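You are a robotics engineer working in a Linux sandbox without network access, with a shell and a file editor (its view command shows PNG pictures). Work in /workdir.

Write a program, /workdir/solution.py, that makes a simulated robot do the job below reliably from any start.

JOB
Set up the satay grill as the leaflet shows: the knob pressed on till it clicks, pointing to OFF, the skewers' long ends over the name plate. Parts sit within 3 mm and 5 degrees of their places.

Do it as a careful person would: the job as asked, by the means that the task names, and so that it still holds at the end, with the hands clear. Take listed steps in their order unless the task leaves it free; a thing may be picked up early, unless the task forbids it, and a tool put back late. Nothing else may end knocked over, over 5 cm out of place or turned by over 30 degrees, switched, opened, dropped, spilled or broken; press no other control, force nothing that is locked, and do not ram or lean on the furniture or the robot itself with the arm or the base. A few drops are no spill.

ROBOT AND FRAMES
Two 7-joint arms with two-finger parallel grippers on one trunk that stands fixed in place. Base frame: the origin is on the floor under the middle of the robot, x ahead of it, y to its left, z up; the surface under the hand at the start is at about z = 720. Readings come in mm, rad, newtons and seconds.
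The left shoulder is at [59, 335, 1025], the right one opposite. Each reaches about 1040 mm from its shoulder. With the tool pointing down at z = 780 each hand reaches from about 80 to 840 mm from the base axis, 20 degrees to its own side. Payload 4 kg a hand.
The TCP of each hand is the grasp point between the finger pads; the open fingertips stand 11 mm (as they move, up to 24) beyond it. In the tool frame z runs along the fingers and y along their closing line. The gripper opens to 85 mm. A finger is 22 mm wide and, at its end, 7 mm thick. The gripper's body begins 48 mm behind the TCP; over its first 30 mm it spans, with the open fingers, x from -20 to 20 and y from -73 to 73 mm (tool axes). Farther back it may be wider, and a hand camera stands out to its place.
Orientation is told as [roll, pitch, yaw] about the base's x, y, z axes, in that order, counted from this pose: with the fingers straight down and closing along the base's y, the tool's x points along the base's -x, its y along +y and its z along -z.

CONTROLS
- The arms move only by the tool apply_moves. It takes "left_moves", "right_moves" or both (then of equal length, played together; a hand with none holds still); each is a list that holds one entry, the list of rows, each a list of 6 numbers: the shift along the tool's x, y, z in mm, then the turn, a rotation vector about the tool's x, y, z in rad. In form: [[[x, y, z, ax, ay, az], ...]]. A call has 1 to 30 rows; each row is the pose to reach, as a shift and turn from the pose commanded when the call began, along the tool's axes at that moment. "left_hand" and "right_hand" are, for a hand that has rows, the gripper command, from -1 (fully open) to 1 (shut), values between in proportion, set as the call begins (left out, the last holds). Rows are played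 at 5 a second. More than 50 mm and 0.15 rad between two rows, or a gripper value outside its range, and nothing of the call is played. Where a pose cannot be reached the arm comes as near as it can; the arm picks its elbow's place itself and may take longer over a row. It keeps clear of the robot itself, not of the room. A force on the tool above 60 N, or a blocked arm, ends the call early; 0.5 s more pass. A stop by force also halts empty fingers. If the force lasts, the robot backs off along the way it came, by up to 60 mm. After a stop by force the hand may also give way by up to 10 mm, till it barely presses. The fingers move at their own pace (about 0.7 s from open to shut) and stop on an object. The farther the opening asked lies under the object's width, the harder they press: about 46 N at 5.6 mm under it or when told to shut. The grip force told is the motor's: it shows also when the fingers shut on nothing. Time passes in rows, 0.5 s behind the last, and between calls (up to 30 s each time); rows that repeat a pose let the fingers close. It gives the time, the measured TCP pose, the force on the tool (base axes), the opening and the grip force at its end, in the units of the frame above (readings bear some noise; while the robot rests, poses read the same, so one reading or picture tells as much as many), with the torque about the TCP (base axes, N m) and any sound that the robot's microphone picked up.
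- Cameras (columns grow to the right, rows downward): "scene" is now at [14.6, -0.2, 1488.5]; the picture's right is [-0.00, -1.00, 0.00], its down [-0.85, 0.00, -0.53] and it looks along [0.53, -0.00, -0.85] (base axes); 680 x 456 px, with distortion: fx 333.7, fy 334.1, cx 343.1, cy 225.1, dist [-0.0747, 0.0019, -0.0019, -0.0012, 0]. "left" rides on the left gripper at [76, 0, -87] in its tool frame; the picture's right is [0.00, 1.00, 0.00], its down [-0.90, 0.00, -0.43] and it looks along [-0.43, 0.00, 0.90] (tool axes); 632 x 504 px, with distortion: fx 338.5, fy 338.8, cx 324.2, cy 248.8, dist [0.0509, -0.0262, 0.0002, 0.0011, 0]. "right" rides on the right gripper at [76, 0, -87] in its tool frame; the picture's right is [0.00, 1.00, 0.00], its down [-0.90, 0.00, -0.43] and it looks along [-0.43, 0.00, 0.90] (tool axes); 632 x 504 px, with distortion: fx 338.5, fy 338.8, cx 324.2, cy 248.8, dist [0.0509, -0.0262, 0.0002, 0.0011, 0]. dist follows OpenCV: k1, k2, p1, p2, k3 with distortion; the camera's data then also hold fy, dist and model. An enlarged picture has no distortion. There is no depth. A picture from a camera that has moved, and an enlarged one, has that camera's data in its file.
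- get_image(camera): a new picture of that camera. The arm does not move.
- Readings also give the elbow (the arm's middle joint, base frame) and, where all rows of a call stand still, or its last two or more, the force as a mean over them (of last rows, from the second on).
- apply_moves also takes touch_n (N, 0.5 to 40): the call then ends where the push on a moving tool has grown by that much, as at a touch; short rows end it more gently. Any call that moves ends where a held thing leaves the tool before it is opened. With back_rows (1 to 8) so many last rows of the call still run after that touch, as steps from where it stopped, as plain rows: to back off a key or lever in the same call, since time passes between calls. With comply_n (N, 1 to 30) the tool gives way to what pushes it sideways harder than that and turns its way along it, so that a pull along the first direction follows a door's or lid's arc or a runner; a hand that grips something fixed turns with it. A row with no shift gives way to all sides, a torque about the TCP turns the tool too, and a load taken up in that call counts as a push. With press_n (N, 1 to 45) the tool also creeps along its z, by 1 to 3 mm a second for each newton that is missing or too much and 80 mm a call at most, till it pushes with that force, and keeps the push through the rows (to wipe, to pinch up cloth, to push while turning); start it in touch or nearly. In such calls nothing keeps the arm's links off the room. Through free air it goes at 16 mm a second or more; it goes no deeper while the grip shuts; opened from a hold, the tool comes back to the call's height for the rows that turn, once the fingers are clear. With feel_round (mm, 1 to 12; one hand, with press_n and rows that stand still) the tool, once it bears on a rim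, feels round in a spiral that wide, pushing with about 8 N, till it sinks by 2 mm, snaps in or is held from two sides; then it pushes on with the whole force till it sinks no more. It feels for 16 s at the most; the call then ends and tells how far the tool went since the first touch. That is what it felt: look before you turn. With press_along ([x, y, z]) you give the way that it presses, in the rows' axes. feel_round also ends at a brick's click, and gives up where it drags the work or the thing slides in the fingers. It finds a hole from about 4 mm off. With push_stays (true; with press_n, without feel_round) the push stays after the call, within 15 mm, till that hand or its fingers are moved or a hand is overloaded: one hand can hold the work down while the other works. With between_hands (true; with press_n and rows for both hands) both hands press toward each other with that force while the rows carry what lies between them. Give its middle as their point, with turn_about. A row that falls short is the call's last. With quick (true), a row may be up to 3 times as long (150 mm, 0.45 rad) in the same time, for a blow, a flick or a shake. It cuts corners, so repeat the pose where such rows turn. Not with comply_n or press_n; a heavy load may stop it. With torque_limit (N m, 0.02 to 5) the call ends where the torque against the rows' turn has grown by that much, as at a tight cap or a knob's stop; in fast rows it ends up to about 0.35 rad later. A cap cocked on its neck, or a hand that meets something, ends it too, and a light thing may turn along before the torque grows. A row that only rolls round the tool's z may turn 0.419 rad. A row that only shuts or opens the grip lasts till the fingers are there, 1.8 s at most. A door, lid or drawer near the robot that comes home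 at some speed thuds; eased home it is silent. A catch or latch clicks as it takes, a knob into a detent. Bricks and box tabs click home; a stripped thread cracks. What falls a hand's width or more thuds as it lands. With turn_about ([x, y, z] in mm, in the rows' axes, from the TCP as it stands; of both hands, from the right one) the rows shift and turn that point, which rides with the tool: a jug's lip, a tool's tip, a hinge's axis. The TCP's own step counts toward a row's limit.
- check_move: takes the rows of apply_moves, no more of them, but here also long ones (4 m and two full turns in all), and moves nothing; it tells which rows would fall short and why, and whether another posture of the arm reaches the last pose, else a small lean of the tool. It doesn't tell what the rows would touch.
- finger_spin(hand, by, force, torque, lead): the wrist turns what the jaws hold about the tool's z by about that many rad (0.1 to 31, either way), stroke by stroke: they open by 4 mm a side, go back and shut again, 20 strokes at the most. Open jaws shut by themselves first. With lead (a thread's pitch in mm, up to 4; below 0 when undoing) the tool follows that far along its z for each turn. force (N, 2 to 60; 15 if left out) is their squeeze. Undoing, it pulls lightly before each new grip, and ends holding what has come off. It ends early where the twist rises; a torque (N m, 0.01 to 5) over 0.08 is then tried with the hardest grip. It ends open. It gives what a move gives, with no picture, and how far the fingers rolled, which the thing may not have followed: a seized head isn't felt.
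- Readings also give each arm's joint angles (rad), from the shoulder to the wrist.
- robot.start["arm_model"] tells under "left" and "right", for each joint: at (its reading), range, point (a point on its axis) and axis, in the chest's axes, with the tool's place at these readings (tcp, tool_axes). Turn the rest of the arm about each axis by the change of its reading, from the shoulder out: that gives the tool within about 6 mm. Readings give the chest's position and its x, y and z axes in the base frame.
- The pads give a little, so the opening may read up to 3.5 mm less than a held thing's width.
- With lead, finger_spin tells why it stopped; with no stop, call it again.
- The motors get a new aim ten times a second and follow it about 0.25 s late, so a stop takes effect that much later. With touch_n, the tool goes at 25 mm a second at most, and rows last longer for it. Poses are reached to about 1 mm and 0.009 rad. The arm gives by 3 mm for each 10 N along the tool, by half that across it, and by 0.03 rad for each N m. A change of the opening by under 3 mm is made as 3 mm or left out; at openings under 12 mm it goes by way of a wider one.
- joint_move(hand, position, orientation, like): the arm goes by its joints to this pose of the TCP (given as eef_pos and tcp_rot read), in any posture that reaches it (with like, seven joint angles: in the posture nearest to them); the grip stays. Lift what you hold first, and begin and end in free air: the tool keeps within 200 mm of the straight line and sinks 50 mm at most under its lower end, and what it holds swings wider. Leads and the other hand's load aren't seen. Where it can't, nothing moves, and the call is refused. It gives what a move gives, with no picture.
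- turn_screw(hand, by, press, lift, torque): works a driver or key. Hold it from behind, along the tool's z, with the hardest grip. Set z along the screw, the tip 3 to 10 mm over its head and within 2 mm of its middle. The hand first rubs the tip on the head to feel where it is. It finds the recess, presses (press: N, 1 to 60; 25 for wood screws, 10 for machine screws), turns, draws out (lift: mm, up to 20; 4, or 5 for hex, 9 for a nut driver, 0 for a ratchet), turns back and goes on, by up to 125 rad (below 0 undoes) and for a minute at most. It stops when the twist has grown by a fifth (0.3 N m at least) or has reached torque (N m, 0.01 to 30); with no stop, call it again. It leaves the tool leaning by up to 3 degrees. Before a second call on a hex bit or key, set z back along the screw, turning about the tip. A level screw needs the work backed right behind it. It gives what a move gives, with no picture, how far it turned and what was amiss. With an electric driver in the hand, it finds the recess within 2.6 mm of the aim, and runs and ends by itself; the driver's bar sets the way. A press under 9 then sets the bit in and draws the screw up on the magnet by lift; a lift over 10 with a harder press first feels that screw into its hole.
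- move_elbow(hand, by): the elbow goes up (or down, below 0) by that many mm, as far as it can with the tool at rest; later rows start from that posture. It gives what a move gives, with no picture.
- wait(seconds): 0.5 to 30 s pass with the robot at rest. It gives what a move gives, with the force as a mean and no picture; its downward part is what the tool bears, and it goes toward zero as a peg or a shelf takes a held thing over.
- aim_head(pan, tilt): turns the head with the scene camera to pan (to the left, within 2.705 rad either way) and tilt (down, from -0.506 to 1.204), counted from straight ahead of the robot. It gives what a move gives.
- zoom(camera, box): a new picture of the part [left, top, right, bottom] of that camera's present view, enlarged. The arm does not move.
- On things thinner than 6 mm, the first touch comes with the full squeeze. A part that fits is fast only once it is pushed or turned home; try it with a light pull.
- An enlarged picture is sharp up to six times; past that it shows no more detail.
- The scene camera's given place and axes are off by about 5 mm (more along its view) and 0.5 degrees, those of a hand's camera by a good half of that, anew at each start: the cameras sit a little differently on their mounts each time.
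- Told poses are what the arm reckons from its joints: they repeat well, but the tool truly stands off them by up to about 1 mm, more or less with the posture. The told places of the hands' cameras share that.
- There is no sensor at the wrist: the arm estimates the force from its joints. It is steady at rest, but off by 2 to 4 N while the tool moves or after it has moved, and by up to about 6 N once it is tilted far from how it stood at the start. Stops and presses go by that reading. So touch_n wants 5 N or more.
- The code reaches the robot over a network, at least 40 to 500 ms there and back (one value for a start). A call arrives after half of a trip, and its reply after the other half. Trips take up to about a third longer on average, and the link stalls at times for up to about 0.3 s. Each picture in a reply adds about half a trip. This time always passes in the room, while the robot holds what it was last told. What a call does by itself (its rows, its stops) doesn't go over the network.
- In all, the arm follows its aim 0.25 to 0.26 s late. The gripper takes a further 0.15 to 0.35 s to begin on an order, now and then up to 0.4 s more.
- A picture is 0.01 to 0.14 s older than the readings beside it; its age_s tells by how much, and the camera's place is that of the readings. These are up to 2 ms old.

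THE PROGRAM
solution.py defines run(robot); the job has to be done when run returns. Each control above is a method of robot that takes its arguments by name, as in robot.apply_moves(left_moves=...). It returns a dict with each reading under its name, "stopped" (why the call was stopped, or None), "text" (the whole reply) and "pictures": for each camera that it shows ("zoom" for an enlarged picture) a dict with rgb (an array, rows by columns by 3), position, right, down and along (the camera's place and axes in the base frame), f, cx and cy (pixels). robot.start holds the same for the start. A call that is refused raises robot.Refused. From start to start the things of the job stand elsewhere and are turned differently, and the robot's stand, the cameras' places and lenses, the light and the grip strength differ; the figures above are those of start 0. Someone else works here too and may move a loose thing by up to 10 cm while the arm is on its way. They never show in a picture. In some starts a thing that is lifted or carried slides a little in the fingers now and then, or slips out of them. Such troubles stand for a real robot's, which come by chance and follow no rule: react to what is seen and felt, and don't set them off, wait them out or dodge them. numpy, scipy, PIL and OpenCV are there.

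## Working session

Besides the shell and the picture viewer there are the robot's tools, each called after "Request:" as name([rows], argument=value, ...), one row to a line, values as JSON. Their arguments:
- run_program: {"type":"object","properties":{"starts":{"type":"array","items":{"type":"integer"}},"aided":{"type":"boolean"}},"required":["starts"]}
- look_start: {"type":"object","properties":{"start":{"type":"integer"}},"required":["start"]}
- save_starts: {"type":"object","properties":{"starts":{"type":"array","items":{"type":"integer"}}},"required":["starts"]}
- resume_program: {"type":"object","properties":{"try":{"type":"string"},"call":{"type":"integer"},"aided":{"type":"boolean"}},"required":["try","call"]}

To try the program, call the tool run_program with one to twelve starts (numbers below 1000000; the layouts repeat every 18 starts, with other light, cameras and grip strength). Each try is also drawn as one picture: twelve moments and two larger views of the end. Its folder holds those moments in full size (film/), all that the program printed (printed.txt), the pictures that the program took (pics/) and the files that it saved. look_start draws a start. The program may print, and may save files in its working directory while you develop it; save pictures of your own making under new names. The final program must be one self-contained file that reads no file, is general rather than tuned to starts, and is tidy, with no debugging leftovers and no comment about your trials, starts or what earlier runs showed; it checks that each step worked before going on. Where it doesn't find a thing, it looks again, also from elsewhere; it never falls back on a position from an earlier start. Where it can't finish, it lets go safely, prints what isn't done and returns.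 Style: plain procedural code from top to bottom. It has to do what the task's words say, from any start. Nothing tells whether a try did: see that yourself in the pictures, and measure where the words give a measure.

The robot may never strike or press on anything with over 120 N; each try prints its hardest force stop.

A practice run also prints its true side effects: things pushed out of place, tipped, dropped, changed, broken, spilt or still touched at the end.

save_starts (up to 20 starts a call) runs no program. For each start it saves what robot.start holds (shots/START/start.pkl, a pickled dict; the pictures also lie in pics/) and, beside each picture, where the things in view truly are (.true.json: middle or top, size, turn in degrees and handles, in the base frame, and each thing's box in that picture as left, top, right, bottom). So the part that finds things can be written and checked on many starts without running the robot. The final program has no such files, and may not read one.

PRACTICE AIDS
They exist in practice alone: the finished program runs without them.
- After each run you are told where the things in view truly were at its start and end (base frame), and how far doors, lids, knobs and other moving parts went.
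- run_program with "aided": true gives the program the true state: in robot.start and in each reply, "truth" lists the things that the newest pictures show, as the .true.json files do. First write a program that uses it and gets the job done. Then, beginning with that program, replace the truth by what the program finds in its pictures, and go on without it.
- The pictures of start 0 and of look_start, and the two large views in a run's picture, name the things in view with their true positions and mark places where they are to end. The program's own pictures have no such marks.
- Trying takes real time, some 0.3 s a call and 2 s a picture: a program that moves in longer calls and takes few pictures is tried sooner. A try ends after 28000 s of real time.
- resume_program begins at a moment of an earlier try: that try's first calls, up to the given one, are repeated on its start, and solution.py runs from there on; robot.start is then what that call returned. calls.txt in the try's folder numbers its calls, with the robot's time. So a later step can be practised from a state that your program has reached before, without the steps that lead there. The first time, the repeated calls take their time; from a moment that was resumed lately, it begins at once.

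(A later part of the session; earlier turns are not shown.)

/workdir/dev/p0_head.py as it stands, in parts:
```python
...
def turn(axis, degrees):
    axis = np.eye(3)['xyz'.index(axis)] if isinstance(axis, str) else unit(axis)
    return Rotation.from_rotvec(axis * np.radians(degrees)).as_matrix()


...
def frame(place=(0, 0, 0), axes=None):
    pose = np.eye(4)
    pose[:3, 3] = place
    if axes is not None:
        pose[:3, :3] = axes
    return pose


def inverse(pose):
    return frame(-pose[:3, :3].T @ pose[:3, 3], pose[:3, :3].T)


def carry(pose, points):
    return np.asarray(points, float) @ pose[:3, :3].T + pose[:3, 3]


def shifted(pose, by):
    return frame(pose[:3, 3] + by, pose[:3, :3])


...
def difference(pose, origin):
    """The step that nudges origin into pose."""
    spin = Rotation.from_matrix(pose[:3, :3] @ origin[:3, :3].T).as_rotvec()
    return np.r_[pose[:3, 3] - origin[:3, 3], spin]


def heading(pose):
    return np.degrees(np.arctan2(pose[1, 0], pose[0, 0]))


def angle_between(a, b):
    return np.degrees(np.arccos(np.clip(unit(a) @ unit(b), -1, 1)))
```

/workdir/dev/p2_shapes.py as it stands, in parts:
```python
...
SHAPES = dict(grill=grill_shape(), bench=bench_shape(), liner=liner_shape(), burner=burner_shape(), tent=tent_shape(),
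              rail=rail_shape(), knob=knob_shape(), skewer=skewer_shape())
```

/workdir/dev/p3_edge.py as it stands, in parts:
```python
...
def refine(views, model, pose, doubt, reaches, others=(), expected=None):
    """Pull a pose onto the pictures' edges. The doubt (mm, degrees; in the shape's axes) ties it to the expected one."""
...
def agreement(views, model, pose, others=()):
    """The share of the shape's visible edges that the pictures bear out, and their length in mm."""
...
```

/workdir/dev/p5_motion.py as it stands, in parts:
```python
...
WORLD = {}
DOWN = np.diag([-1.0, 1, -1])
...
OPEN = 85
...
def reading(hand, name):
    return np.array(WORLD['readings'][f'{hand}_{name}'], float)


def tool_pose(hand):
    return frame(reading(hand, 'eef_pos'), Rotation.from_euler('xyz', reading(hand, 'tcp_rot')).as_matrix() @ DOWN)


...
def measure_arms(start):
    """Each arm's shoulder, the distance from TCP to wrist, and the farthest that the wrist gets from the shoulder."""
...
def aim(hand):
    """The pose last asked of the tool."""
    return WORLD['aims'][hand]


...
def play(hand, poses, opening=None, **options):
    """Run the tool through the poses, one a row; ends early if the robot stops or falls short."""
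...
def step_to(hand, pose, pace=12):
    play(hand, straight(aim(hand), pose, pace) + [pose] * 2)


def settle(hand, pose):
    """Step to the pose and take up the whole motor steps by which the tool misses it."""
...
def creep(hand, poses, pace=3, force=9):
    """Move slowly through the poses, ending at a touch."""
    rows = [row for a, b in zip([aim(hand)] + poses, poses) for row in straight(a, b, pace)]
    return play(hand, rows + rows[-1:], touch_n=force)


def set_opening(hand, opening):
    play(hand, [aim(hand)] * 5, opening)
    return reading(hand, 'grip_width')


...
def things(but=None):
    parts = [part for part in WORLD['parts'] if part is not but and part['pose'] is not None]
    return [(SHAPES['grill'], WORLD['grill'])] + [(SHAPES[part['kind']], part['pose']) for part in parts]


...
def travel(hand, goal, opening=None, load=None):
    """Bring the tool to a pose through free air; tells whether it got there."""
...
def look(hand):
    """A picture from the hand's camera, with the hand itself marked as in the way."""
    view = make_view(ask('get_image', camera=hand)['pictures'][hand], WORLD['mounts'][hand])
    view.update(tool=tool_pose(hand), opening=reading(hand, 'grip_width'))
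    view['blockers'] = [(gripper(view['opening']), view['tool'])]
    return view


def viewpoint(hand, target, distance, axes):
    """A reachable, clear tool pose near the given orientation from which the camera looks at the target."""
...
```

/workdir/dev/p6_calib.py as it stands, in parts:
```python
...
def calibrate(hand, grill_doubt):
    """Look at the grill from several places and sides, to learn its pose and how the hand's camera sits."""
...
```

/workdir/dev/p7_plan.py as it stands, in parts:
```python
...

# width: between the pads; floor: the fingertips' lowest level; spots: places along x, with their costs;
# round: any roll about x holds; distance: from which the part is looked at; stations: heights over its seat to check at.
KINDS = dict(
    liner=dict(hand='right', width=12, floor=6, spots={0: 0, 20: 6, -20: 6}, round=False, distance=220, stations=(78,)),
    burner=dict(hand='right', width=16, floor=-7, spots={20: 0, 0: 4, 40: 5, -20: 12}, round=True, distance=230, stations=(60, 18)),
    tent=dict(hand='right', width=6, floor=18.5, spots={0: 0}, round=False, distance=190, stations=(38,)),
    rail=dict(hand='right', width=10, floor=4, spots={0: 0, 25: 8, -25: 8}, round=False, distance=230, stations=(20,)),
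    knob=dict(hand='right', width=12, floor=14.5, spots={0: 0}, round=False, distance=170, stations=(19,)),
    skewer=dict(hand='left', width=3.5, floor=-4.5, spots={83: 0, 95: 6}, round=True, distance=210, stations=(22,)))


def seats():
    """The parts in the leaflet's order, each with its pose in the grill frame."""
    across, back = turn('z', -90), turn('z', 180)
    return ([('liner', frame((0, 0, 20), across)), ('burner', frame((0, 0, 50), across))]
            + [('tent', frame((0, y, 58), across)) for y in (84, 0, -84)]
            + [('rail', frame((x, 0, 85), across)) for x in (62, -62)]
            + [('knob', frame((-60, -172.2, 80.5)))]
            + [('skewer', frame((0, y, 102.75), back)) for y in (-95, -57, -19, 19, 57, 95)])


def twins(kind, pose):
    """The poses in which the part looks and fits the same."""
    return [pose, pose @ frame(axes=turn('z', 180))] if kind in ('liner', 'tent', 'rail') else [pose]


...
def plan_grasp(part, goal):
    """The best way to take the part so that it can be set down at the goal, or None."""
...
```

```bash
cd /workdir; python3 - <<'EOF'
s=open('/workdir/dev/p7_plan.py').read()
a=s.index("# width: between"); b=s.index("def seats")
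s=s[:a]+'''# width: between the pads; floor: the fingertips' lowest level; spots: places along x, with their costs;
# round: any roll about x holds; distance: from which the part is looked at; stations: heights over its seat to check at;
# entry: the way down from the last station, as (shift along the grill's x, height, degrees of roll about the grill's y).
KINDS = dict(
    liner=dict(hand='right', width=12, floor=6, spots={0: 0, 20: 6, -20: 6}, round=False, distance=220,
               stations=(78,), entry=[(0, 20, 0)]),
    burner=dict(hand='right', width=16, floor=-7, spots={20: 0, 0: 4, 40: 5, -20: 12}, round=True, distance=230,
                stations=(60, 20), entry=[(0, 15, 0)]),
    tent=dict(hand='right', width=6, floor=18.5, spots={0: 0}, round=False, distance=190,
              stations=(42,), entry=[(2, 40, -10), (2, 32, -10), (-0.6, 21, -10), (-0.4, 12, -10), (0, 4, 0)]),
    rail=dict(hand='right', width=10, floor=4, spots={0: 0, 25: 8, -25: 8}, round=False, distance=230,
              stations=(22,), entry=[(0, 16, 0)]),
    knob=dict(hand='right', width=12, floor=14.5, spots={0: 0}, round=False, distance=170,
              stations=(20,), entry=[(0, 15, 0)]),
    skewer=dict(hand='left', width=3.5, floor=-4.5, spots={83: 0, 95: 6}, round=True, distance=210,
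                stations=(24,), entry=[(0, 14, 0)]))


'''+s[b:]
open('/workdir/dev/p7_plan.py','w').write(s)
EOF
cat > dev/p8_flow.py <<'EOF'


# ---------------------------------------------------------------- picking up and setting down

HOVER = 42
FINE = (2, 1.5, 1, 0.7, 0.5, 0.5)


def holds(part):
    about = KINDS[part['kind']]
    return abs(reading(about['hand'], 'grip_width') - about['width']) < min(2.5, about['width'] / 2)


def let_go(hand, opening):
    """Open the fingers a little and draw them out along their own line."""
    set_opening(hand, opening)
    step_to(hand, aim(hand) @ frame((0, 0, -HOVER)))


def pick(part, plan):
    """Take the part and lift it, unless it has left its place; tells whether the hand holds it."""
    about, model = KINDS[part['kind']], SHAPES[part['kind']]
    hand, grip = about['hand'], inverse(part['pose']) @ plan['take']
    set_opening(hand, plan['opening'])
    if not travel(hand, plan['take'] @ frame((0, 0, -HOVER)), plan['opening']):
        return False
    view = look(hand)
    pose = refine([view], model, part['pose'], (1, 1, 0.5, 0.3, 0.3, 0.5), FINE, things(part))
    note('hover', part, view, pose)
    if not shows([view], part, pose):
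        return False
    settle(hand, pose @ grip @ frame((0, 0, -20)))
    creep(hand, [pose @ grip], 4)
    short = (inverse(pose @ grip) @ tool_pose(hand))[2, 3]
    if short < -3:
        let_go(hand, plan['opening'])
        return False
    set_opening(hand, 0)
    if not holds(part):
        let_go(hand, plan['opening'])
        return False
    part['held'] = inverse(plan['grip'] @ inverse(pose @ grip) @ tool_pose(hand))
    part['held'][1, 3] = inverse(plan['grip'])[1, 3]
    part['pose'] = pose
    step_to(hand, shifted(aim(hand), (0, 0, HOVER)), 10)
    return follow_hold(part, look(hand))


def follow_hold(part, view):
    """Learn from the picture how the part lies in the fingers now; tells whether it is still there."""
    if not holds(part):
        return False
    kind, model = part['kind'], SHAPES[part['kind']]
    doubt = (0.5, 0.7, 0.5, 0.1, 0.3, 0.5) if kind == 'skewer' else (3, 0.7, 3, 3 if kind == 'burner' else 0.5, 3, 0.5)
    pose = refine([view], model, view['tool'] @ part['held'], doubt, (3, 3, 2) + FINE[1:], things(part))
    note('held', part, view, pose)
    part['held'] = inverse(view['tool']) @ pose
    return True


def over_seat(grill, seat, shift, height, roll):
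    return grill @ frame(seat[:3, 3] + (shift, 0, height), turn('y', roll) @ seat[:3, :3])


def press_home(part):
    """Push the knob down its shaft till it clicks."""
    hand = KINDS[part['kind']]['hand']
    for force in (20, 32, 45):
        reply = play(hand, [aim(hand)] * 10, press_n=force)
        if 'click' in reply['text']:
            return True
    return False


def deliver(part, seat):
    """Carry the held part over its seat and lower it in; tells whether it went all the way down."""
    kind, about = part['kind'], KINDS[part['kind']]
    hand, grill = about['hand'], WORLD['grill']
    if not travel(hand, over_seat(grill, seat, 0, about['stations'][0], 0) @ inverse(part['held']), load=part):
        return False
    for attempt in range(4):
        for height in about['stations'][-1 if attempt else 0:]:
            step_to(hand, over_seat(grill, seat, 0, height, 0) @ inverse(part['held']))
            view = look(hand)
            if not follow_hold(part, view):
                return False
            around = things(part)[1:] + [(SHAPES[kind], view['tool'] @ part['held'])]
            grill = refine([view], SHAPES['grill'], WORLD['grill'], (1, 1, 0.5, 0.05, 0.05, 0.2), FINE[1:], around)
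            note('grill', part, view, grill, around)
        way = [over_seat(grill, seat, *point) @ inverse(part['held']) for point in about['entry'] + [(0, -0.5, 0)]]
        settle(hand, way[0])
        creep(hand, way[1:])
        rest = (inverse(grill @ seat) @ tool_pose(hand) @ part['held'])[2, 3]
        note('down', part, inverse(grill @ seat) @ tool_pose(hand) @ part['held'])
        if kind == 'knob' and rest < 9:
            part['clicked'] = press_home(part)
            note('pressed', part, inverse(grill @ seat) @ tool_pose(hand) @ part['held'])
            return part['clicked']
        if rest < 2.5:
            return holds(part)
        if kind == 'tent':
            creep(hand, [pose for pose in way[::-1] if pose[2, 3] > aim(hand)[2, 3]], 6, 15)
    return False


def put_back(part):
    """Set the held part down where it was taken from."""
    hand = KINDS[part['kind']]['hand']
    place = part['pose'] @ inverse(part['held'])
    if travel(hand, shifted(place, (0, 0, HOVER)), load=part):
        creep(hand, [shifted(place, (0, 0, -1))], 4)


def is_seated(part, seat):
    misses = [difference(inverse(end) @ part['pose'], np.eye(4)) for end in twins(part['kind'], WORLD['grill'] @ seat)]
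    free_roll = (0 if part['kind'] == 'skewer' else 1, 1, 1)
    return any(np.linalg.norm(miss[:3]) < 2.2 and np.linalg.norm(miss[3:] * free_roll) < np.radians(3.5) for miss in misses)


def fit_part(part, seat):
    """Bring one part to its seat, checking with the camera after each go; tells whether it sits."""
    about = KINDS[part['kind']]
    hand = about['hand']
    for attempt in range(7):
        if not locate(part, seat):
            return False
        note('located', part, inverse(WORLD['grill'] @ seat) @ part['pose'])
        if is_seated(part, seat) and part.get('clicked', True):
            return True
        plan = plan_grasp(part, WORLD['grill'] @ seat) if attempt < 6 else None
        note('plan', part, plan)
        if plan is None:
            return False
        if pick(part, plan):
            if deliver(part, inverse(WORLD['grill']) @ plan['goal']):
                part['pose'] = plan['goal']
            elif holds(part):
                put_back(part)
            let_go(hand, about['width'] + 9)
    return False


def park(hand):
    side = 1 if hand == 'left' else -1
    travel(hand, frame((330, 25 + side * 325, 1000), turn('z', side * 90) @ DOWN), OPEN)


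def run(robot):
    WORLD.update(robot=robot, readings=dict(robot.start), arms=measure_arms(robot.start), parts=[],
                 mounts=dict(left=np.eye(4), right=np.eye(4)))
    WORLD['aims'] = {hand: tool_pose(hand) for hand in ('left', 'right')}
    WORLD['grill'] = WORLD['bench'] = find_grill()
    park('right')
    calibrate('left', 10)
    note('cal', None, 'left')
    park('left')
    calibrate('right', 3)
    note('cal', None, 'right')
    WORLD['bench'] = WORLD['grill']
    survey()
    busy = 'right'
    for kind, seat in seats():
        if KINDS[kind]['hand'] != busy:
            park(busy)
            busy = KINDS[kind]['hand']
        part = min((p for p in WORLD['parts'] if p['kind'] == kind and 'seat' not in p), key=lambda p: p['pose'][0, 3])
        part['seat'] = seat
        if not fit_part(part, seat):
            print('NOT DONE', kind)
    park(busy)
EOF
cat > dev/x_debug.py <<'EOF'

import pickle,time
LOG=[]
NAMES={'drip liner':'liner','burner tube':'burner','flame tent':'tent','notched rail':'rail','grill knob':'knob','satay skewer':'skewer','grill body':'grill'}
_ask=ask
def ask(control,**a):
    r=_ask(control,**a)
    extra=[l for l in r['text'].split('\n') if not l.startswith(('t:','left_','right_','chest','head pan','left joints','right joints'))]
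    if control=='apply_moves':
        h='left' if 'left_moves' in a else 'right'
        print(f"   [{r['t']:.1f}] {h} n={len(a[h+'_moves'][0])} { {k:(round(v,2) if isinstance(v,float) else v) for k,v in a.items() if not k.endswith('moves')} } pos",r[h+'_eef_pos'],'rot',r[h+'_tcp_rot'],'F',r[h+'_wrist_force'],'w',r[h+'_grip_width'],r[h+'_grasp_force'],'elb',r[h+'_elbow'][1],'j7',r[h+'_joint angles'][6],extra or '')
    elif control not in('get_image','zoom'): print('   ',control,a,extra,r.get('right_elbow'))
    if r.get('pictures'):
        for c,p in r['pictures'].items():
            LOG.append(dict(p,cam=a.get('camera',c),st={k:v for k,v in WORLD['readings'].items() if k not in('pictures','text','truth','arm_model')},truth=r.get('truth'),tag='',
              parts=[dict(q) for q in WORLD['parts']],grill=WORLD.get('grill'),mounts=dict(WORLD['mounts'])))
    return r
def truth_pose(t,tiltdir=0):
    k=NAMES[t['name']];off=dict(liner=(0,0,-9),burner=(-.5,0,3),tent=(0,0,-16),rail=(0,0,-13),knob=(0,0,-14),skewer=(-19.4,0,0),grill=(0,40,-49))[k]
    return frame(t['centre'],turn([np.cos(tiltdir),np.sin(tiltdir),0],0 if k=='skewer' else t['tilt'])@turn('z',t['yaw']+dict(skewer=-90,grill=90,knob=90).get(k,0)))@frame(off)
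def truths(kind):
    T=WORLD['readings'].get('truth') or []
    if isinstance(T,dict): T=T['things']
    return [t for t in T if NAMES.get(t['name'])==kind]
def fmt(p): return f"{p[:3,3].round(1)} yaw {heading(p):.2f} tilt {angle_between(p[:3,2],(0,0,1)):.1f}"
def fd(d): return f"{d[:3].round(2)} {np.degrees(d[3:]).round(2)}"
def local(p,o): return difference(inverse(o)@p,np.eye(4))
def near_truth(kind,p):
    c=carry(p,SHAPES[kind]['box'].mean(0));ts=truths(kind)
    if not ts: return 'no truth'
    t=min(ts,key=lambda t:np.linalg.norm(t['centre']-c));return f"est-truth {(c-t['centre']).round(1)} truth {t['centre']} {t['yaw']} {t['tilt']}"
def note(what,part,*a):
    kind=part['kind'] if part else ''
    if LOG and what in('hover','held','grill','located'):
        LOG[-1]['tag']+=f' {kind} {what}';LOG[-1].setdefault('fits',{})[what]=(kind,part['pose'] if what=='located' else a[1],[i for i,p in enumerate(WORLD['parts']) if p is part][0])
    head=f"{kind} {what} #{len(LOG)-1}"
    if what=='cal': print(head,a[0],fmt(WORLD['grill']),fd(difference(WORLD['mounts'][a[0]],np.eye(4))))
    elif what=='hover': print(head,fd(local(a[1],part['pose'])),np.round(agreement([a[0]],SHAPES[kind],a[1],things(part)),2),near_truth(kind,a[1]))
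    elif what=='held': print(head,fd(local(a[1],a[0]['tool']@part['held'])),np.round(agreement([a[0]],SHAPES[kind],a[1],things(part)),2),near_truth(kind,a[1]))
    elif what=='grill': print(head,fd(local(a[1],WORLD['grill'])),np.round(agreement([a[0]],SHAPES['grill'],a[1],a[2]),2))
    elif what=='located': print('==',head,fd(local(a[0],np.eye(4))),near_truth(kind,part['pose']),'cpu',round(time.process_time()-T0[0],1))
    elif what in('down','pressed'): print(head,fd(local(a[0],np.eye(4))))
    elif what=='plan': print(head,a[0] and (round(a[0]['cost'],1),fd(difference(a[0]['take'],frame(axes=DOWN))),a[0]['opening']))
    else: print(head,*a)
T0=[0]
_run=run
def run(robot):
    np.set_printoptions(suppress=True,linewidth=200);T0[0]=time.process_time()
    try: _run(robot)
    finally: pickle.dump(LOG,open('log.pkl','wb'))
EOF
cat > dev/x_aided.py <<'EOF'

def find_grill():
    b=truths('burner')[0]['centre'];return frame((b[0]+196+3,b[1]-34.3-2,735))
def survey():
    WORLD['readings']['truth']=WORLD['robot'].start['truth']
    for k in KINDS:
        for t in truths(k): WORLD['parts'].append(dict(kind=k,pose=truth_pose(t)))
    print('parts',len(WORLD['parts']))
def shows(views,part,pose):
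    c=carry(pose,SHAPES[part['kind']]['box'].mean(0))
    return any(np.linalg.norm(t['centre']-c)<6 for t in truths(part['kind']))
def locate(part,seat):
    kind=part['kind'];about=KINDS[kind];hand=about['hand'];model=SHAPES[kind]
    for k in range(4):
        plan=plan_grasp(part,WORLD['grill']@seat) if not is_seated(part,seat) else None
        axes=plan['take'][:3,:3] if plan else aim(hand)[:3,:3]
        travel(hand,viewpoint(hand,carry(part['pose'],model['box'].mean(0)),about['distance'],axes),OPEN)
        v=look(hand)
        def free(): return [t for t in truths(kind) if not any(p is not part and np.linalg.norm(p['pose'][:2,3]-truth_pose(t)[:2,3])<12 for p in WORLD['parts'] if p['kind']==kind)]
        ts=free()
        if not ts:
            print('NOT SEEN');park(hand);ask('get_image',camera='scene');ts=free()
            if not ts: return False
        t=min(ts,key=lambda t:np.linalg.norm(truth_pose(t)[:3,3]-part['pose'][:3,3]))
        moved=np.linalg.norm(truth_pose(t)[:2,3]-part['pose'][:2,3])
        if moved<25: break
        part['pose']=truth_pose(t);print('MOVED',moved,t)
    if t['tilt']>3 and kind!='skewer':
        c=[refine([v],model,truth_pose(t,a),(2,2,2,8,8,8),(5,4,3)+FINE,things(part)) for a in np.arange(16)*np.pi/8]
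        part['pose']=max(c,key=lambda p:agreement([v],model,p,things(part))[0]);print('TILTED',t,fmt(part['pose']))
    else: part['pose']=refine([v],model,truth_pose(t),(3,3,.5,.3,.3,2),FINE,things(part))
    return True
EOF
cat > b_aided.sh <<'EOF'
cd /workdir; cat dev/p0_head.py dev/p1_solid.py dev/p2_shapes.py dev/p3_edge.py dev/p5_motion.py dev/p6_calib.py dev/p7_plan.py dev/p8_flow.py dev/x_debug.py dev/x_aided.py > solution.py; python3 -m py_compile solution.py
EOF
sh b_aided.sh
```

```text
(no output)
```

Request:
run_program(starts=[5], aided=true)

```text
start 5: the program ran to its end; ended at 1383 s after 799 calls; force stops 1, the hardest at 70 N; side effects: none; picture: runs/008_start5/film.png
truly, at the start (base frame, mm): drip liner middle [535.0, -425.0, 744.0], turned 0.0 degrees; burner tube middle [389.0, 30.0, 756.0], turned -90.0 degrees; flame tent middle [425.0, -301.0, 751.0], turned 0.0 degrees; flame tent middle [535.0, -301.0, 751.0], turned 0.0 degrees; flame tent middle [645.0, -301.0, 751.0], turned 0.0 degrees; notched rail middle [476.0, 20.0, 748.0], turned -90.0 degrees; notched rail middle [433.0, 20.0, 748.0], turned -90.0 degrees; satay skewer middle [410.0, 300.0, 748.0], turned 0.0 degrees; satay skewer middle [460.0, 300.0, 748.0], turned 0.0 degrees; satay skewer middle [510.0, 300.0, 748.0], turned 0.0 degrees; satay skewer middle [560.0, 300.0, 748.0], turned 0.0 degrees; satay skewer middle [610.0, 300.0, 748.0], turned 0.0 degrees; satay skewer middle [660.0, 300.0, 748.0], turned 0.0 degrees; grill knob middle [372.0, -185.0, 749.0], turned -168.0 degrees; grill body middle [585.0, -44.0, 784.0], turned -90.0 degrees; grill board middle [535.0, -30.0, 739.0], turned -90.0 degrees
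truly, at the end (base frame, mm): drip liner middle [482.0, -150.0, 753.0], turned -1.0 degrees; burner tube middle [480.0, -150.0, 771.0], turned 178.0 degrees; flame tent middle [560.0, -151.0, 806.0], turned -2.0 degrees; flame tent middle [477.0, -149.0, 798.0], turned -2.0 degrees; flame tent middle [393.0, -148.0, 789.0], turned -2.0 degrees; notched rail middle [476.0, -88.0, 822.0], turned 178.0 degrees; notched rail middle [474.0, -212.0, 821.0], turned 179.0 degrees; satay skewer middle [532.0, -119.0, 805.0], turned 70.0 degrees; satay skewer middle [574.0, -82.0, 744.0], turned 94.0 degrees; satay skewer middle [566.0, -25.0, 744.0], turned -92.0 degrees; satay skewer middle [567.0, 12.0, 744.0], turned -92.0 degrees; satay skewer middle [563.0, 62.0, 743.0], turned -86.0 degrees; satay skewer middle [568.0, 89.0, 744.0], turned -90.0 degrees; grill knob middle [306.0, -85.0, 800.0], turned -155.0 degrees; grill body middle [442.0, -149.0, 769.0], turned 178.0 degrees; leaf platter middle [577.0, 308.0, 737.0], turned -73.0 degrees
0.332 ['stops so far: 1, the hardest at 70 N']
== skewer located #180 [ -0.13   0.35 -93.53] [-0.    0.    0.15] est-truth [0. 0. 0.] truth [568.0, 89.0, 744.0] -90.0 0 cpu 91.6
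skewer plan #180 (np.float64(10.6), '[500.13  89.   764.95] [  15.69    0.   -179.32]', 14.5)
   [1363.2] left n=5 {'left_hand': 0.66} pos [571.8, 90.1, 876.3] rot [0.003, 0.175, -3.141] F [-1.4, 0.5, 1.6] w 14.4 0.0 elb 171.9 j7 -0.332 ['stops so far: 1, the hardest at 70 N']
   [1366.7] left n=13 {'left_hand': 0.66} pos [492.4, 90.1, 805.8] rot [0.002, 0.175, -3.14] F [0.6, 0.2, 0.1] w 14.4 0.0 elb 157.0 j7 -0.401 ['stops so far: 1, the hardest at 70 N']
skewer hover #181 [ 0.01 -0.04  0.  ] [ 0.   -0.   -0.02] [ 0.34 13.36] est-truth [0. 0. 0.] truth [568.0, 89.0, 744.0] -90.0 0
   [1368.2] left n=4 {} pos [496.2, 90.1, 784.0] rot [0.003, 0.175, -3.14] F [-1.3, -0.1, 0.3] w 14.4 0.0 elb 150.8 j7 -0.391 ['stops so far: 1, the hardest at 70 N']
   [1369.4] left n=3 {} pos [496.2, 89.0, 785.3] rot [0.003, 0.176, -3.14] F [-1.0, 1.0, -0.4] w 14.4 0.0 elb 151.0 j7 -0.393 ['stops so far: 1, the hardest at 70 N']
   [1370.6] left n=3 {} pos [495.9, 89.1, 784.2] rot [0.003, 0.175, -3.14] F [-1.1, 0.8, -0.5] w 14.4 0.1 elb 150.1 j7 -0.393 ['stops so far: 1, the hardest at 70 N']
   [1372.0] left n=7 {'touch_n': 9} pos [497.1, 88.4, 780.4] rot [0.003, 0.175, -3.14] F [-0.2, 1.1, 1.3] w 14.4 0.2 elb 149.1 j7 -0.393 ['stops so far: 1, the hardest at 70 N', "stopped in row 4 (left hand): the force on the tool changed by as much as was asked; the commanded pose now lies on the row's line, as far along as the tool got"]
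   [1373.6] left n=5 {'left_hand': 0.66} pos [497.1, 88.4, 780.4] rot [0.003, 0.176, -3.14] F [0.0, 0.9, 1.2] w 14.4 0.4 elb 149.1 j7 -0.393 ['stops so far: 1, the hardest at 70 N']
   [1375.4] left n=6 {} pos [489.8, 88.9, 821.3] rot [0.003, 0.176, -3.14] F [0.9, 0.9, 0.3] w 14.4 0.1 elb 162.1 j7 -0.415 ['stops so far: 1, the hardest at 70 N']
   [1378.6] left n=10 {'left_hand': -1.0} pos [572.6, 89.0, 875.5] rot [0.002, 0.175, 3.133] F [-0.8, -0.2, 0.1] w 85.1 0.1 elb 175.0 j7 -0.342 ['stops so far: 1, the hardest at 70 N']
== skewer located #182 [ -0.13   0.35 -93.53] [-0.    0.    0.15] est-truth [0. 0. 0.] truth [568.0, 89.0, 744.0] -90.0 0 cpu 93.1
skewer plan #182 None
NOT DONE skewer
   [1382.6] left n=16 {'left_hand': -1.0} pos [331.3, 350.9, 1000.0] rot [-0.002, -0.004, 1.567] F [-1.2, -0.2, -0.1] w 85.1 0.1 elb 336.0 j7 1.648 ['stops so far: 1, the hardest at 70 N']
```

```bash
cd /workdir; grep -v '^   ' runs/008_start5/printed.txt | cut -c1-220 | head -110; grep -n -B6 -A3 "stops so far" runs/008_start5/printed.txt | head -24 | cut -c1-400
```

```text
 cal #4 left [585.8  -4.4 737.4] yaw 0.93 tilt 0.0 [-0.65  1.56 -2.87] [ 0.21  0.02 -0.39]
 cal #9 right [587.   -5.7 734.8] yaw -0.15 tilt 0.0 [-0.04 -3.54  1.12] [-0.39 -0.2  -0.1 ]
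parts 14
== liner located #10 [419.89 -50.45 -19.88] [-0.38  0.28 90.77] est-truth [ 0.5 -0.4 -0.1] truth [535.0, -425.0, 744.0] 0.0 0 cpu 3.0
liner plan #10 (np.float64(2.8), '[ 535.67 -425.37  765.68] [  -0.66   -0.11 -179.38]', 23)
liner hover #11 [-0.16 -0.13 -0.33] [ 0.43  0.23 -0.15] [  0.3  596.45] est-truth [ 0.4 -0.6 -0.4] truth [535.0, -425.0, 744.0] 0.0 0
liner held #12 [ 0.06 -1.41 -0.05] [-0.59 -0.62 -0.2 ] [  0.82 452.46] est-truth [ 0.7 -1.7 -1.2] truth [535.0, -425.0, 787.0] 1.0 0
liner held #13 [ 0.17 -0.39  0.59] [ 0.59  0.18 -0.03] [  0.84 439.13] est-truth [ 2.7 -0.2 -0.7] truth [585.0, -5.0, 843.0] 90.0 0
liner grill #13 [ 0.14  0.89 -0.65] [-0.03 -0.01 -0.17] [  0.65 705.18]
liner down #13 [ 0.22 -0.22  1.01] [0.03 0.07 0.05]
== liner located #14 [-1.37 -1.88  1.62] [  -1.74    0.18 -179.82] est-truth [ 0.1 -0.4  1.4] truth [585.0, -4.0, 764.0] 90.0 0 cpu 5.0
liner plan #14 (np.float64(6.9), '[585.08  -4.87 787.15] [  0.96   0.78 -89.98]', 23)
liner hover #15 [-0.79 -0.18  0.21] [ 0.07 -0.49 -0.01] [  0.49 596.35] est-truth [ 0.3 -1.3  1.6] truth [585.0, -4.0, 764.0] 90.0 0
liner held #16 [ 1.42 -1.03 -0.77] [0.57 1.2  0.15] [  0.51 449.01] est-truth [1.4 0.4 0.3] truth [585.0, -4.0, 807.0] 90.0 0
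liner held #17 [-0.72 -1.   -1.06] [-0.18  0.44 -0.4 ] [  0.85 443.17] est-truth [ 2.9  0.  -1. ] truth [585.0, -6.0, 842.0] 90.0 1
liner grill #17 [ 0.25  0.07 -0.57] [-0.04  0.   -0.21] [  0.66 883.25]
liner down #17 [0.72 0.09 0.71] [-0.17  0.01  0.11]
== liner located #18 [-0.92 -1.44 -0.79] [   0.39    0.12 -179.56] est-truth [ 0.6  0.3 -1. ] truth [585.0, -5.0, 764.0] 90.0 0 cpu 5.6
== burner located #19 [ -34.38 -198.54  -26.47] [-0.13 -0.03 -0.2 ] est-truth [-0.4 -1.3 -0.6] truth [389.0, 30.0, 756.0] -90.0 0 cpu 5.9
burner plan #19 (np.float64(10.7), '[388.49   9.28 776.04] [ 0.08  0.13 89.65]', 27)
burner hover #20 [ 0.21 -0.    0.14] [-0.07  0.18 -0.06] [  0.8  766.55] est-truth [-0.4 -1.5 -0.5] truth [389.0, 30.0, 756.0] -90.0 0
burner held #21 [-0.05 -1.62  0.11] [-1.35  0.68 -0.07] [  0.7  539.93] est-truth [-0.6 -0.8 -0.8] truth [387.0, 29.0, 798.0] -90.0 1
burner held #22 [-0.09  0.24 -0.49] [ 2.11 -0.57  0.03] [  0.85 549.72] est-truth [-0.4 -1.8 -0.6] truth [588.0, -4.0, 842.0] -90.0 3
burner grill #22 [-0.37 -0.28 -0.54] [ 0.   -0.    0.05] [   0.15 2063.34]
burner held #23 [ 0.2  -0.25 -0.06] [ 0.29 -0.05 -0.05] [  0.84 547.74] est-truth [-0.6 -1.3 -1.2] truth [587.0, -5.0, 802.0] -90.0 0
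burner grill #23 [-0.37 -0.54  0.23] [ 0.   -0.03  0.08] [   0.17 1838.46]
burner down #23 [ 0.28 -1.69 -0.54] [-0.28  0.32 -0.27]
== burner located #24 [ 0.04 -1.76 -1.09] [ 0.    0.18 -0.19] est-truth [ 0.3 -1.3 -1.3] truth [585.0, -5.0, 782.0] -90.0 0 cpu 7.5
== tent located #25 [ 381.62 -160.85  -57.96] [ 0.26  0.36 89.69] est-truth [ 0.4 -2.  -0.4] truth [425.0, -301.0, 751.0] 0.0 0 cpu 7.7
tent plan #25 (np.float64(2.3), '[ 425.42 -303.14  778.02] [  0.11  -0.61 179.53]', 17)
tent hover #26 [ 0.42  0.03 -0.04] [-0.01 -0.08  0.03] [  0.61 954.07] est-truth [ 0.8 -1.9 -0.4] truth [425.0, -301.0, 751.0] 0.0 0
tent held #27 [ 0.59 -1.54 -0.11] [ 0.09  0.12 -0.32] [  0.59 908.59] est-truth [ 0.9 -1.7 -0.9] truth [425.0, -303.0, 793.0] 0.0 0
tent held #28 [-0.33 -0.21  0.  ] [ 0.   -0.02  0.02] [  0.46 904.72] est-truth [ 2.3 -0.6 -1.2] truth [585.0, 78.0, 852.0] 90.0 0
tent grill #28 [-0.3   0.09 -0.9 ] [-0.03  0.02 -0.18] [   0.73 1214.69]
tent down #28 [-0.96  0.34  0.65] [-0.06 -0.07  0.07]
== tent located #29 [ 0.34 -3.08  0.18] [ -0.    -0.22 179.61] est-truth [ 0.1  0.  -0.3] truth [584.0, 78.0, 809.0] 90.0 0 cpu 8.9
tent plan #29 (np.float64(4.1), '[584.06  78.02 836.14] [  0.11  -0.11 -90.54]', 17)
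tent hover #30 [-0.33  0.31 -0.04] [ 0.    0.17 -0.09] [  0.24 868.85] est-truth [-0.2 -0.3 -0.3] truth [584.0, 78.0, 809.0] 90.0 0
tent held #31 [-0.01 -1.96 -0.34] [ 0.07 -0.24  0.02] [  0.44 910.59] est-truth [ 2.3 -0.4 -0.9] truth [583.0, 78.0, 851.0] 90.0 0
tent held #32 [ 0.11  0.43 -0.12] [0.03 0.   0.02] [  0.44 910.59] est-truth [ 2.8 -0.3 -1. ] truth [584.0, 78.0, 852.0] 90.0 0
tent grill #32 [-0.71  0.25 -1.02] [-0.02  0.02 -0.14] [   0.75 1221.3 ]
tent down #32 [-0.75  0.33  0.84] [ 0.11  0.02 -0.02]
== tent located #33 [ 0.44 -3.16  0.02] [   0.09    0.06 -179.97] est-truth [ 0.1 -0.1 -0.5] truth [584.0, 78.0, 809.0] 90.0 0 cpu 9.5
tent plan #33 (np.float64(4.2), '[584.06  77.97 835.98] [ -0.02  -0.08 -90.12]', 17)
tent hover #34 [-0.21  0.1  -0.03] [-0.14 -0.01 -0.55] [  0.27 870.58] est-truth [-0.1 -0.3 -0.5] truth [584.0, 78.0, 809.0] 90.0 0
tent held #35 [ 0.33 -2.14 -0.16] [ 0.36 -0.1   0.1 ] [  0.46 893.05] est-truth [ 2.8  0.3 -1. ] truth [583.0, 78.0, 851.0] 90.0 0
tent held #36 [ 0.17  0.16 -0.01] [-0.08 -0.15  0.02] [  0.43 896.98] est-truth [ 2.2  0.1 -1. ] truth [585.0, 79.0, 851.0] 90.0 1
tent grill #36 [-0.69  0.24 -0.91] [-0.02  0.02 -0.06] [   0.75 1167.39]
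tent down #36 [-0.79  0.    0.57] [ 0.08 -0.1   0.13]
== tent located #37 [ 0.31 -0.98 -0.08] [  0.29   0.26 179.87] est-truth [ 2.3 -0.  -0.6] truth [584.0, 78.0, 809.0] 90.0 0 cpu 10.1
== tent located #38 [297.41 -50.62 -58.1 ] [ 0.3   0.25 89.71] est-truth [ 0.6 -2.  -0.5] truth [535.0, -301.0, 751.0] 0.0 0 cpu 10.3
tent plan #38 (np.float64(2.5), '[ 535.58 -303.19  777.88] [ -0.05  -0.54 179.55]', 17)
tent hover #39 [ 0.05 -0.35  0.14] [ 0.05 -0.07 -0.04] [  0.62 952.13] est-truth [ 0.6 -2.4 -0.4] truth [535.0, -301.0, 751.0] 0.0 0
tent held #40 [ 0.   -1.82  0.14] [ 0.18  0.24 -0.3 ] [  0.57 902.78] est-truth [ 0.8 -2.1  0. ] truth [535.0, -303.0, 793.0] 0.0 0
tent held #41 [-0.3  -0.18 -0.28] [ 0.03 -0.06  0.01] [  0.47 895.05] est-truth [ 2.1 -0.6 -0.4] truth [585.0, -6.0, 851.0] 90.0 0
tent grill #41 [-0.36 -0.06 -0.87] [-0.03  0.01 -0.13] [  0.75 916.82]
tent down #41 [-0.41  0.09  0.98] [-0.09 -0.18 -0.18]
== tent located #42 [ 0.05 -0.99  0.18] [  0.23   0.33 179.79] est-truth [ 2.1  0.3 -0.3] truth [584.0, -6.0, 809.0] 90.0 0 cpu 11.3
== tent located #43 [213.24  59.51 -58.06] [ 0.19  0.43 89.72] est-truth [ 0.8 -2.2 -0.5] truth [645.0, -301.0, 751.0] 0.0 0 cpu 11.5
tent plan #43 (np.float64(2.7), '[ 645.85 -303.35  777.92] [  0.24  -0.61 179.56]', 17)
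tent hover #44 [-0.1  -0.34  0.01] [ 0.08 -0.06 -0.05] [  0.61 954.07] est-truth [ 0.7 -2.5 -0.5] truth [645.0, -301.0, 751.0] 0.0 0
tent held #45 [ 0.48 -1.46 -0.1 ] [ 0.14  0.19 -0.12] [  0.57 910.59] est-truth [ 1.  -2.3 -0.6] truth [645.0, -303.0, 793.0] 0.0 0
tent held #46 [-0.46 -0.28 -0.26] [ 0.03 -0.17  0.16] [  0.48 908.59] est-truth [ 2.  -0.3 -0.6] truth [585.0, -90.0, 852.0] 90.0 0
tent grill #46 [-0.39  0.14 -0.98] [-0.02  0.06 -0.13] [   0.7  1337.56]
tent down #46 [-0.54  0.44  0.75] [-0.06 -0.08  0.15]
== tent located #47 [-0.11 -1.27 -0.1 ] [  0.     0.26 179.98] est-truth [ 1.6  0.5 -0.6] truth [584.0, -90.0, 809.0] 90.0 0 cpu 12.5
== rail located #48 [ -24.96 -215.37  -85.58] [ 0.08 -0.04  0.31] est-truth [ 0.7 -0.3 -0.8] truth [433.0, 20.0, 748.0] -90.0 0 cpu 12.8
rail plan #48 (np.float64(7.8), '[433.67  19.74 762.95] [  0.03  -0.1  -89.84]', 21)
rail hover #49 [-0.15  0.56 -0.22] [-0.21  0.    0.05] [   0.36 1049.71] est-truth [ 1.3 -0.1 -1. ] truth [433.0, 20.0, 748.0] -90.0 0
rail held #50 [ 0.12  1.5  -0.08] [0.81 0.07 0.61] [  0.42 716.72] est-truth [ 2.1  0.  -0.6] truth [433.0, 20.0, 790.0] -89.0 0
rail held #51 [ 0.16 -0.79  0.08] [-3.26 -0.2  -0.17] [   0.49 1114.25] est-truth [ 1.7 -0.1 -1. ] truth [647.0, -6.0, 856.0] -90.0 1
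rail grill #51 [0.02 0.28 0.01] [ 0.04  0.03 -0.14] [  0.68 781.26]
rail down #51 [-0.18  0.1   5.9 ] [-0.14  1.15  0.02]
rail held #52 [-0.15 -1.81  0.38] [-6.02  1.94  0.29] [   0.42 1007.98] est-truth [ 0.9 -1.  -1.3] truth [648.0, -5.0, 856.0] -90.0 3
rail grill #52 [-0.38  0.13 -0.48] [ 0.05  0.03 -0.12] [  0.78 769.05]
rail down #52 [-0.96  0.69 13.44] [0.12 0.21 0.18]
rail held #53 [-0.24 -0.14 -0.09] [-0.84 -0.25 -0.04] [  0.37 999.99] est-truth [ 1.7 -0.2 -1.3] truth [647.0, -6.0, 855.0] -91.0 9
rail grill #53 [-0.19  0.17 -0.57] [ 0.02  0.05 -0.1 ] [  0.7  802.18]
rail down #53 [-0.28 -0.31 13.32] [ 0.22 -0.02  0.15]
rail held #54 [0.09 2.39 0.06] [ 6.95  0.01 -0.56] [   0.65 1115.35] est-truth [ 2.1 -0.1 -1.2] truth [648.0, -5.0, 855.0] -90.0 10
rail grill #54 [-0.35  0.33 -0.35] [ 0.01  0.04 -0.08] [  0.78 742.43]
rail down #54 [-0.06  0.06 -0.26] [ 0.11 -0.12  0.09]
== rail located #55 [-1.1  -1.73  0.19] [-0.23  0.27  0.37] est-truth [ 0.3  0.2 -0. ] truth [647.0, -5.0, 833.0] -90.0 0 cpu 14.0
== rail located #56 [-24.98 -48.38 -85.38] [-0.02  0.1   0.52] est-truth [ 0.7 -0.4 -0.6] truth [476.0, 20.0, 748.0] -90.0 0 cpu 21.9
rail plan #56 (np.float64(84.2), '[471.55  19.54 762.42] [ 12.64 -12.42 -89.02]', 17)
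rail hover #57 [-0.05  0.36  0.01] [ 0.1  -0.11  0.2 ] [   0.33 1370.34] est-truth [ 1.  -0.3 -0.6] truth [476.0, 20.0, 748.0] -90.0 0
rail held #58 [0.02 1.65 1.12] [0.95 0.15 0.92] [  0.39 703.44] est-truth [ 1.8 -0.6 -0.9] truth [476.0, 20.0, 791.0] -89.0 16
rail held #59 [-0.26  0.06 -0.04] [-0.49 -0.07  0.01] [  0.46 707.44] est-truth [ 2.3 -0.3 -0.5] truth [523.0, -4.0, 855.0] -90.0 1
rail grill #59 [-0.39  0.15 -0.17] [ 0.03 -0.01 -0.03] [  0.58 794.43]
rail down #59 [ 0.05  0.01 -0.17] [-0.03 -0.04  0.01]
== rail located #60 [ 0.18 -2.   -0.13] [-0.32  0.08  0.06] est-truth [ 0.1  0.3 -0.3] truth [523.0, -6.0, 833.0] -90.0 0 cpu 30.8
== knob located #61 [-155.36   -9.2   -80.7 ] [  0.07  -0.05 -78.15] est-truth [-0.8 -1.5 -0.4] truth [372.0, -185.0, 749.0] -168.0 0 cpu 30.9
knob plan #61 (np.float64(4.9), '[ 371.11 -186.48  773.85] [ -0.06  -0.07 101.69]', 23)
knob hover #62 [-0.03  0.35 -0.11] [ 0.12  0.   -0.04] [  0.83 315.16] est-truth [-0.5 -1.4 -0.5] truth [372.0, -185.0, 749.0] -168.0 0
knob held #63 [-0.08 -1.17 -0.6 ] [ 0.8  -0.35 -0.42] [  0.78 242.61] est-truth [-1.1 -1.1 -0.8] truth [371.0, -185.0, 791.0] -168.0 2
knob held #64 [ 0.3  -0.15  0.41] [ 0.05 -0.34  0.2 ] [  0.65 242.75] est-truth [ 0.6 -2.6 -0.7] truth [527.0, -174.0, 850.0] -90.0 0
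knob grill #64 [-0.29  0.36 -0.36] [-0.02 -0.02 -0.13] [   0.33 1330.85]
knob down #64 [-0.11 -0.59 10.37] [-0.02 -0.21 -0.2 ]
knob held #65 [0.23 0.08 0.02] [-0.23  0.02 -0.09] [  0.68 244.15] est-truth [ 0.7 -2.5 -0.9] truth [525.0, -174.0, 850.0] -90.0 0
knob grill #65 [ 0.26 -0.29  0.37] [-0.02 -0.   -0.29] [   0.3  1331.85]
knob down #65 [ 0.14 -0.14  9.42] [-0.24 -0.21 -0.12]
knob held #66 [0.07 0.07 0.13] [-0.11 -0.08  0.01] [  0.65 243.26] est-truth [ 1.4 -1.8 -0.7] truth [524.0, -175.0, 851.0] -90.0 1
knob grill #66 [-0.01 -0.17  0.31] [-0.01  0.01 -0.24] [   0.28 1326.64]
knob down #66 [ 0.46 -1.41  0.13] [-0.08  0.22 -0.22]
knob pressed #66 [ 0.54 -1.75 -1.18] [ 0.15 -0.18 -0.17]
TILTED {'name': 'grill knob', 'centre': [361.0, -178.0, 818.0], 'size': [36.0, 35.0, 28.0], 'yaw': -167.0, 'tilt': 5, 'foot_top_z': [802.0, 835.0]} [ 361.6 -180.2  804.1] yaw -77.88 tilt 5.2
== knob located #67 [-164.98   -2.91  -11.21] [  1.79  -5.28 -77.57] est-truth [-0.6 -1.7  0. ] truth [361.0, -178.0, 818.0] -167.0 5 cpu 33.2
knob plan #67 (np.float64(5.1), '[ 358.26 -178.93  843.18] [ -5.6   -1.88 102.15]', 23)
MOVED 43.393655565403094 {'name': 'grill knob', 'centre': [326.0, -157.0, 814.0], 'size': [36.0, 35.0, 28.0], 'yaw': -165.0, 'tilt': 7, 'foot_top_z': [797.0, 831.0]}
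TILTED {'name': 'grill knob', 'centre': [326.0, -157.0, 814.0], 'size': [36.0, 35.0, 28.0], 'yaw': -165.0, 'tilt': 7, 'foot_top_z': [797.0, 831.0]} [ 327.4 -158.9  800.2] yaw -75.89 tilt 7.0
307-   [468.9] right n=7 {'touch_n': 9} pos [526.5, -177.2, 855.2] rot [0.016, -0.014, 3.135] F [-1.5, -2.5, 5.7] w 12.2 61.8 elb -279.0 j7 -0.431 
308-knob down #66 [ 0.46 -1.41  0.13] [-0.08  0.22 -0.22]
309-   [471.5] right n=10 {'press_n': 20} pos [526.5, -177.2, 855.0] rot [0.014, -0.01, 3.135] F [-6.3, -4.6, 21.5] w 12.2 61.3 elb -278.7 j7 -0.429 
310-   [474.1] right n=10 {'press_n': 32} pos [526.5, -177.2, 854.9] rot [0.014, -0.01, 3.135] F [-9.3, -5.8, 32.2] w 12.2 61.8 elb -278.1 j7 -0.431 
311-   [476.7] right n=10 {'press_n': 45} pos [526.3, -177.7, 853.9] rot [0.012, -0.007, 3.136] F [-12.6, -7.1, 45.2] w 12.2 61.6 elb -278.9 j7 -0.428 ['heard: snap']
312-knob pressed #66 [ 0.54 -1.75 -1.18] [ 0.15 -0.18 -0.17]
313:   [481.9] right n=22 {} pos [364.0, -180.8, 846.2] rot [-0.023, -0.014, 1.784] F [-1.8, -0.1, -1.4] w 12.2 61.9 elb -248.0 j7 -1.655 ['stops so far: 1, the hardest at 70 N', 'stopped in row 19 (right hand): the force on the tool passed its limit at 70 N (the readings are from after the stop); the commanded pose is now the measured one']
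314:   [484.9] right n=5 {'right_hand': 0.51} pos [365.2, -181.4, 848.2] rot [-0.019, -0.021, 1.782] F [0.0, 0.7, -0.8] w 20.5 0.0 elb -250.1 j7 -1.641 ['stops so far: 1, the hardest at 70 N']
315:   [486.7] right n=6 {} pos [364.3, -182.2, 883.9] rot [-0.007, -0.016, 1.782] F [-0.1, 1.5, -3.5] w 20.5 0.1 elb -262.8 j7 -1.679 ['stops so far: 1, the hardest at 70 N']
316:   [488.6] right n=6 {'right_hand': -1.0} pos [371.2, -182.8, 818.0] rot [-0.014, -0.003, 1.782] F [-2.0, -1.3, 9.3] w 85.1 0.1 elb -233.0 j7 -1.625 ['stops so far: 1, the hardest at 70 N']
317-TILTED {'name': 'grill knob', 'centre': [361.0, -178.0, 818.0], 'size': [36.0, 35.0, 28.0], 'yaw': -167.0, 'tilt': 5, 'foot_top_z': [802.0, 835.0]} [ 361.6 -180.2  804.1] yaw -77.88 tilt 5.2
318-== knob located #67 [-164.98   -2.91  -11.21] [  1.79  -5.28 -77.57] est-truth [-0.6 -1.7  0. ] truth [361.0, -178.0, 818.0] -167.0 5 cpu 33.2
319-knob plan #67 (np.float64(5.1), '[ 358.26 -178.93  843.18] [ -5.6   -1.88 102.15]', 23)
320:   [491.6] right n=5 {'right_hand': 0.46} pos [363.4, -184.3, 828.6] rot [-0.019, 0.002, 1.78] F [-18.7, -3.8, 38.1] w 36.5 61.9 elb -236.0 j7 -1.649 ['stops so far: 1, the hardest at 70 N']
321:   [494.0] right n=9 {'right_hand': 0.46} pos [362.3, -176.7, 871.0] rot [-0.037, 0.045, 1.78] F [1.4, -0.6, -18.2] w 36.8 62.1 elb -245.0 j7 -1.806 ['stops so far: 1, the hardest at 70 N']
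322:   [495.7] right n=5 {'right_hand': -1.0} pos [354.5, -175.0, 884.1] rot [-0.096, 0.044, 1.782] F [1.9, 1.5, -1.2] w 85.1 0.2 elb -258.9 j7 -1.874 ['stops so far: 1, the hardest at 70 N']
323-MOVED 43.393655565403094 {'name': 'grill knob', 'centre': [326.0, -157.0, 814.0], 'size': [36.0, 35.0, 28.0], 'yaw': -165.0, 'tilt': 7, 'foot_top_z': [797.0, 831.0]}
324:   [497.7] right n=6 {'right_hand': -1.0} pos [325.2, -162.2, 879.4] rot [-0.05, -0.117, 1.836] F [0.6, 0.2, -1.1] w 85.1 0.0 elb -281.2 j7 -1.543 ['stops so far: 1, the hardest at 70 N']
325-TILTED {'name': 'grill knob', 'centre': [326.0, -157.0, 814.0], 'size': [36.0, 35.0, 28.0], 'yaw': -165.0, 'tilt': 7, 'foot_top_z': [797.0, 831.0]} [ 327.4 -158.9  800.2] yaw -75.89 tilt 7.0
326-== knob located #69 [-199.18   18.29  -15.13] [  2.26  -7.15 -75.44] est-truth [-0.2 -1.3  0.1] truth [326.0, -157.0, 814.0] -165.0 7 cpu 34.0
327-knob plan #69 (np.float64(5.3), '[ 322.96 -157.2   839.13] [ -7.66  -2.41 104.17]', 23)
328:   [501.0] right n=5 {'right_hand': 0.46} pos [325.2, -162.1, 879.3] rot [-0.05, -0.117, 1.836] F [0.6, 0.2, -1.1] w 22.7 0.1 elb -281.2 j7 -1.543 ['stops so far: 1, the hardest at 70 N']
329:   [502.8] right n=6 {'right_hand': 0.46} pos [318.6, -155.5, 880.6] rot [-0.12, 0.067, 1.815] F [0.8, -1.2, -0.2] w 22.7 0.0 elb -255.1 j7 -2.042 ['stops so far: 1, the hardest at 70 N']
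330-knob hover #70 [ 0.15 -0.02  0.  ] [ 0.1   0.03 -0.23] [  0.74 315.16] est-truth [-0.2 -1.4  0.1] truth [326.0, -157.0, 814.0] -165.0 7
```

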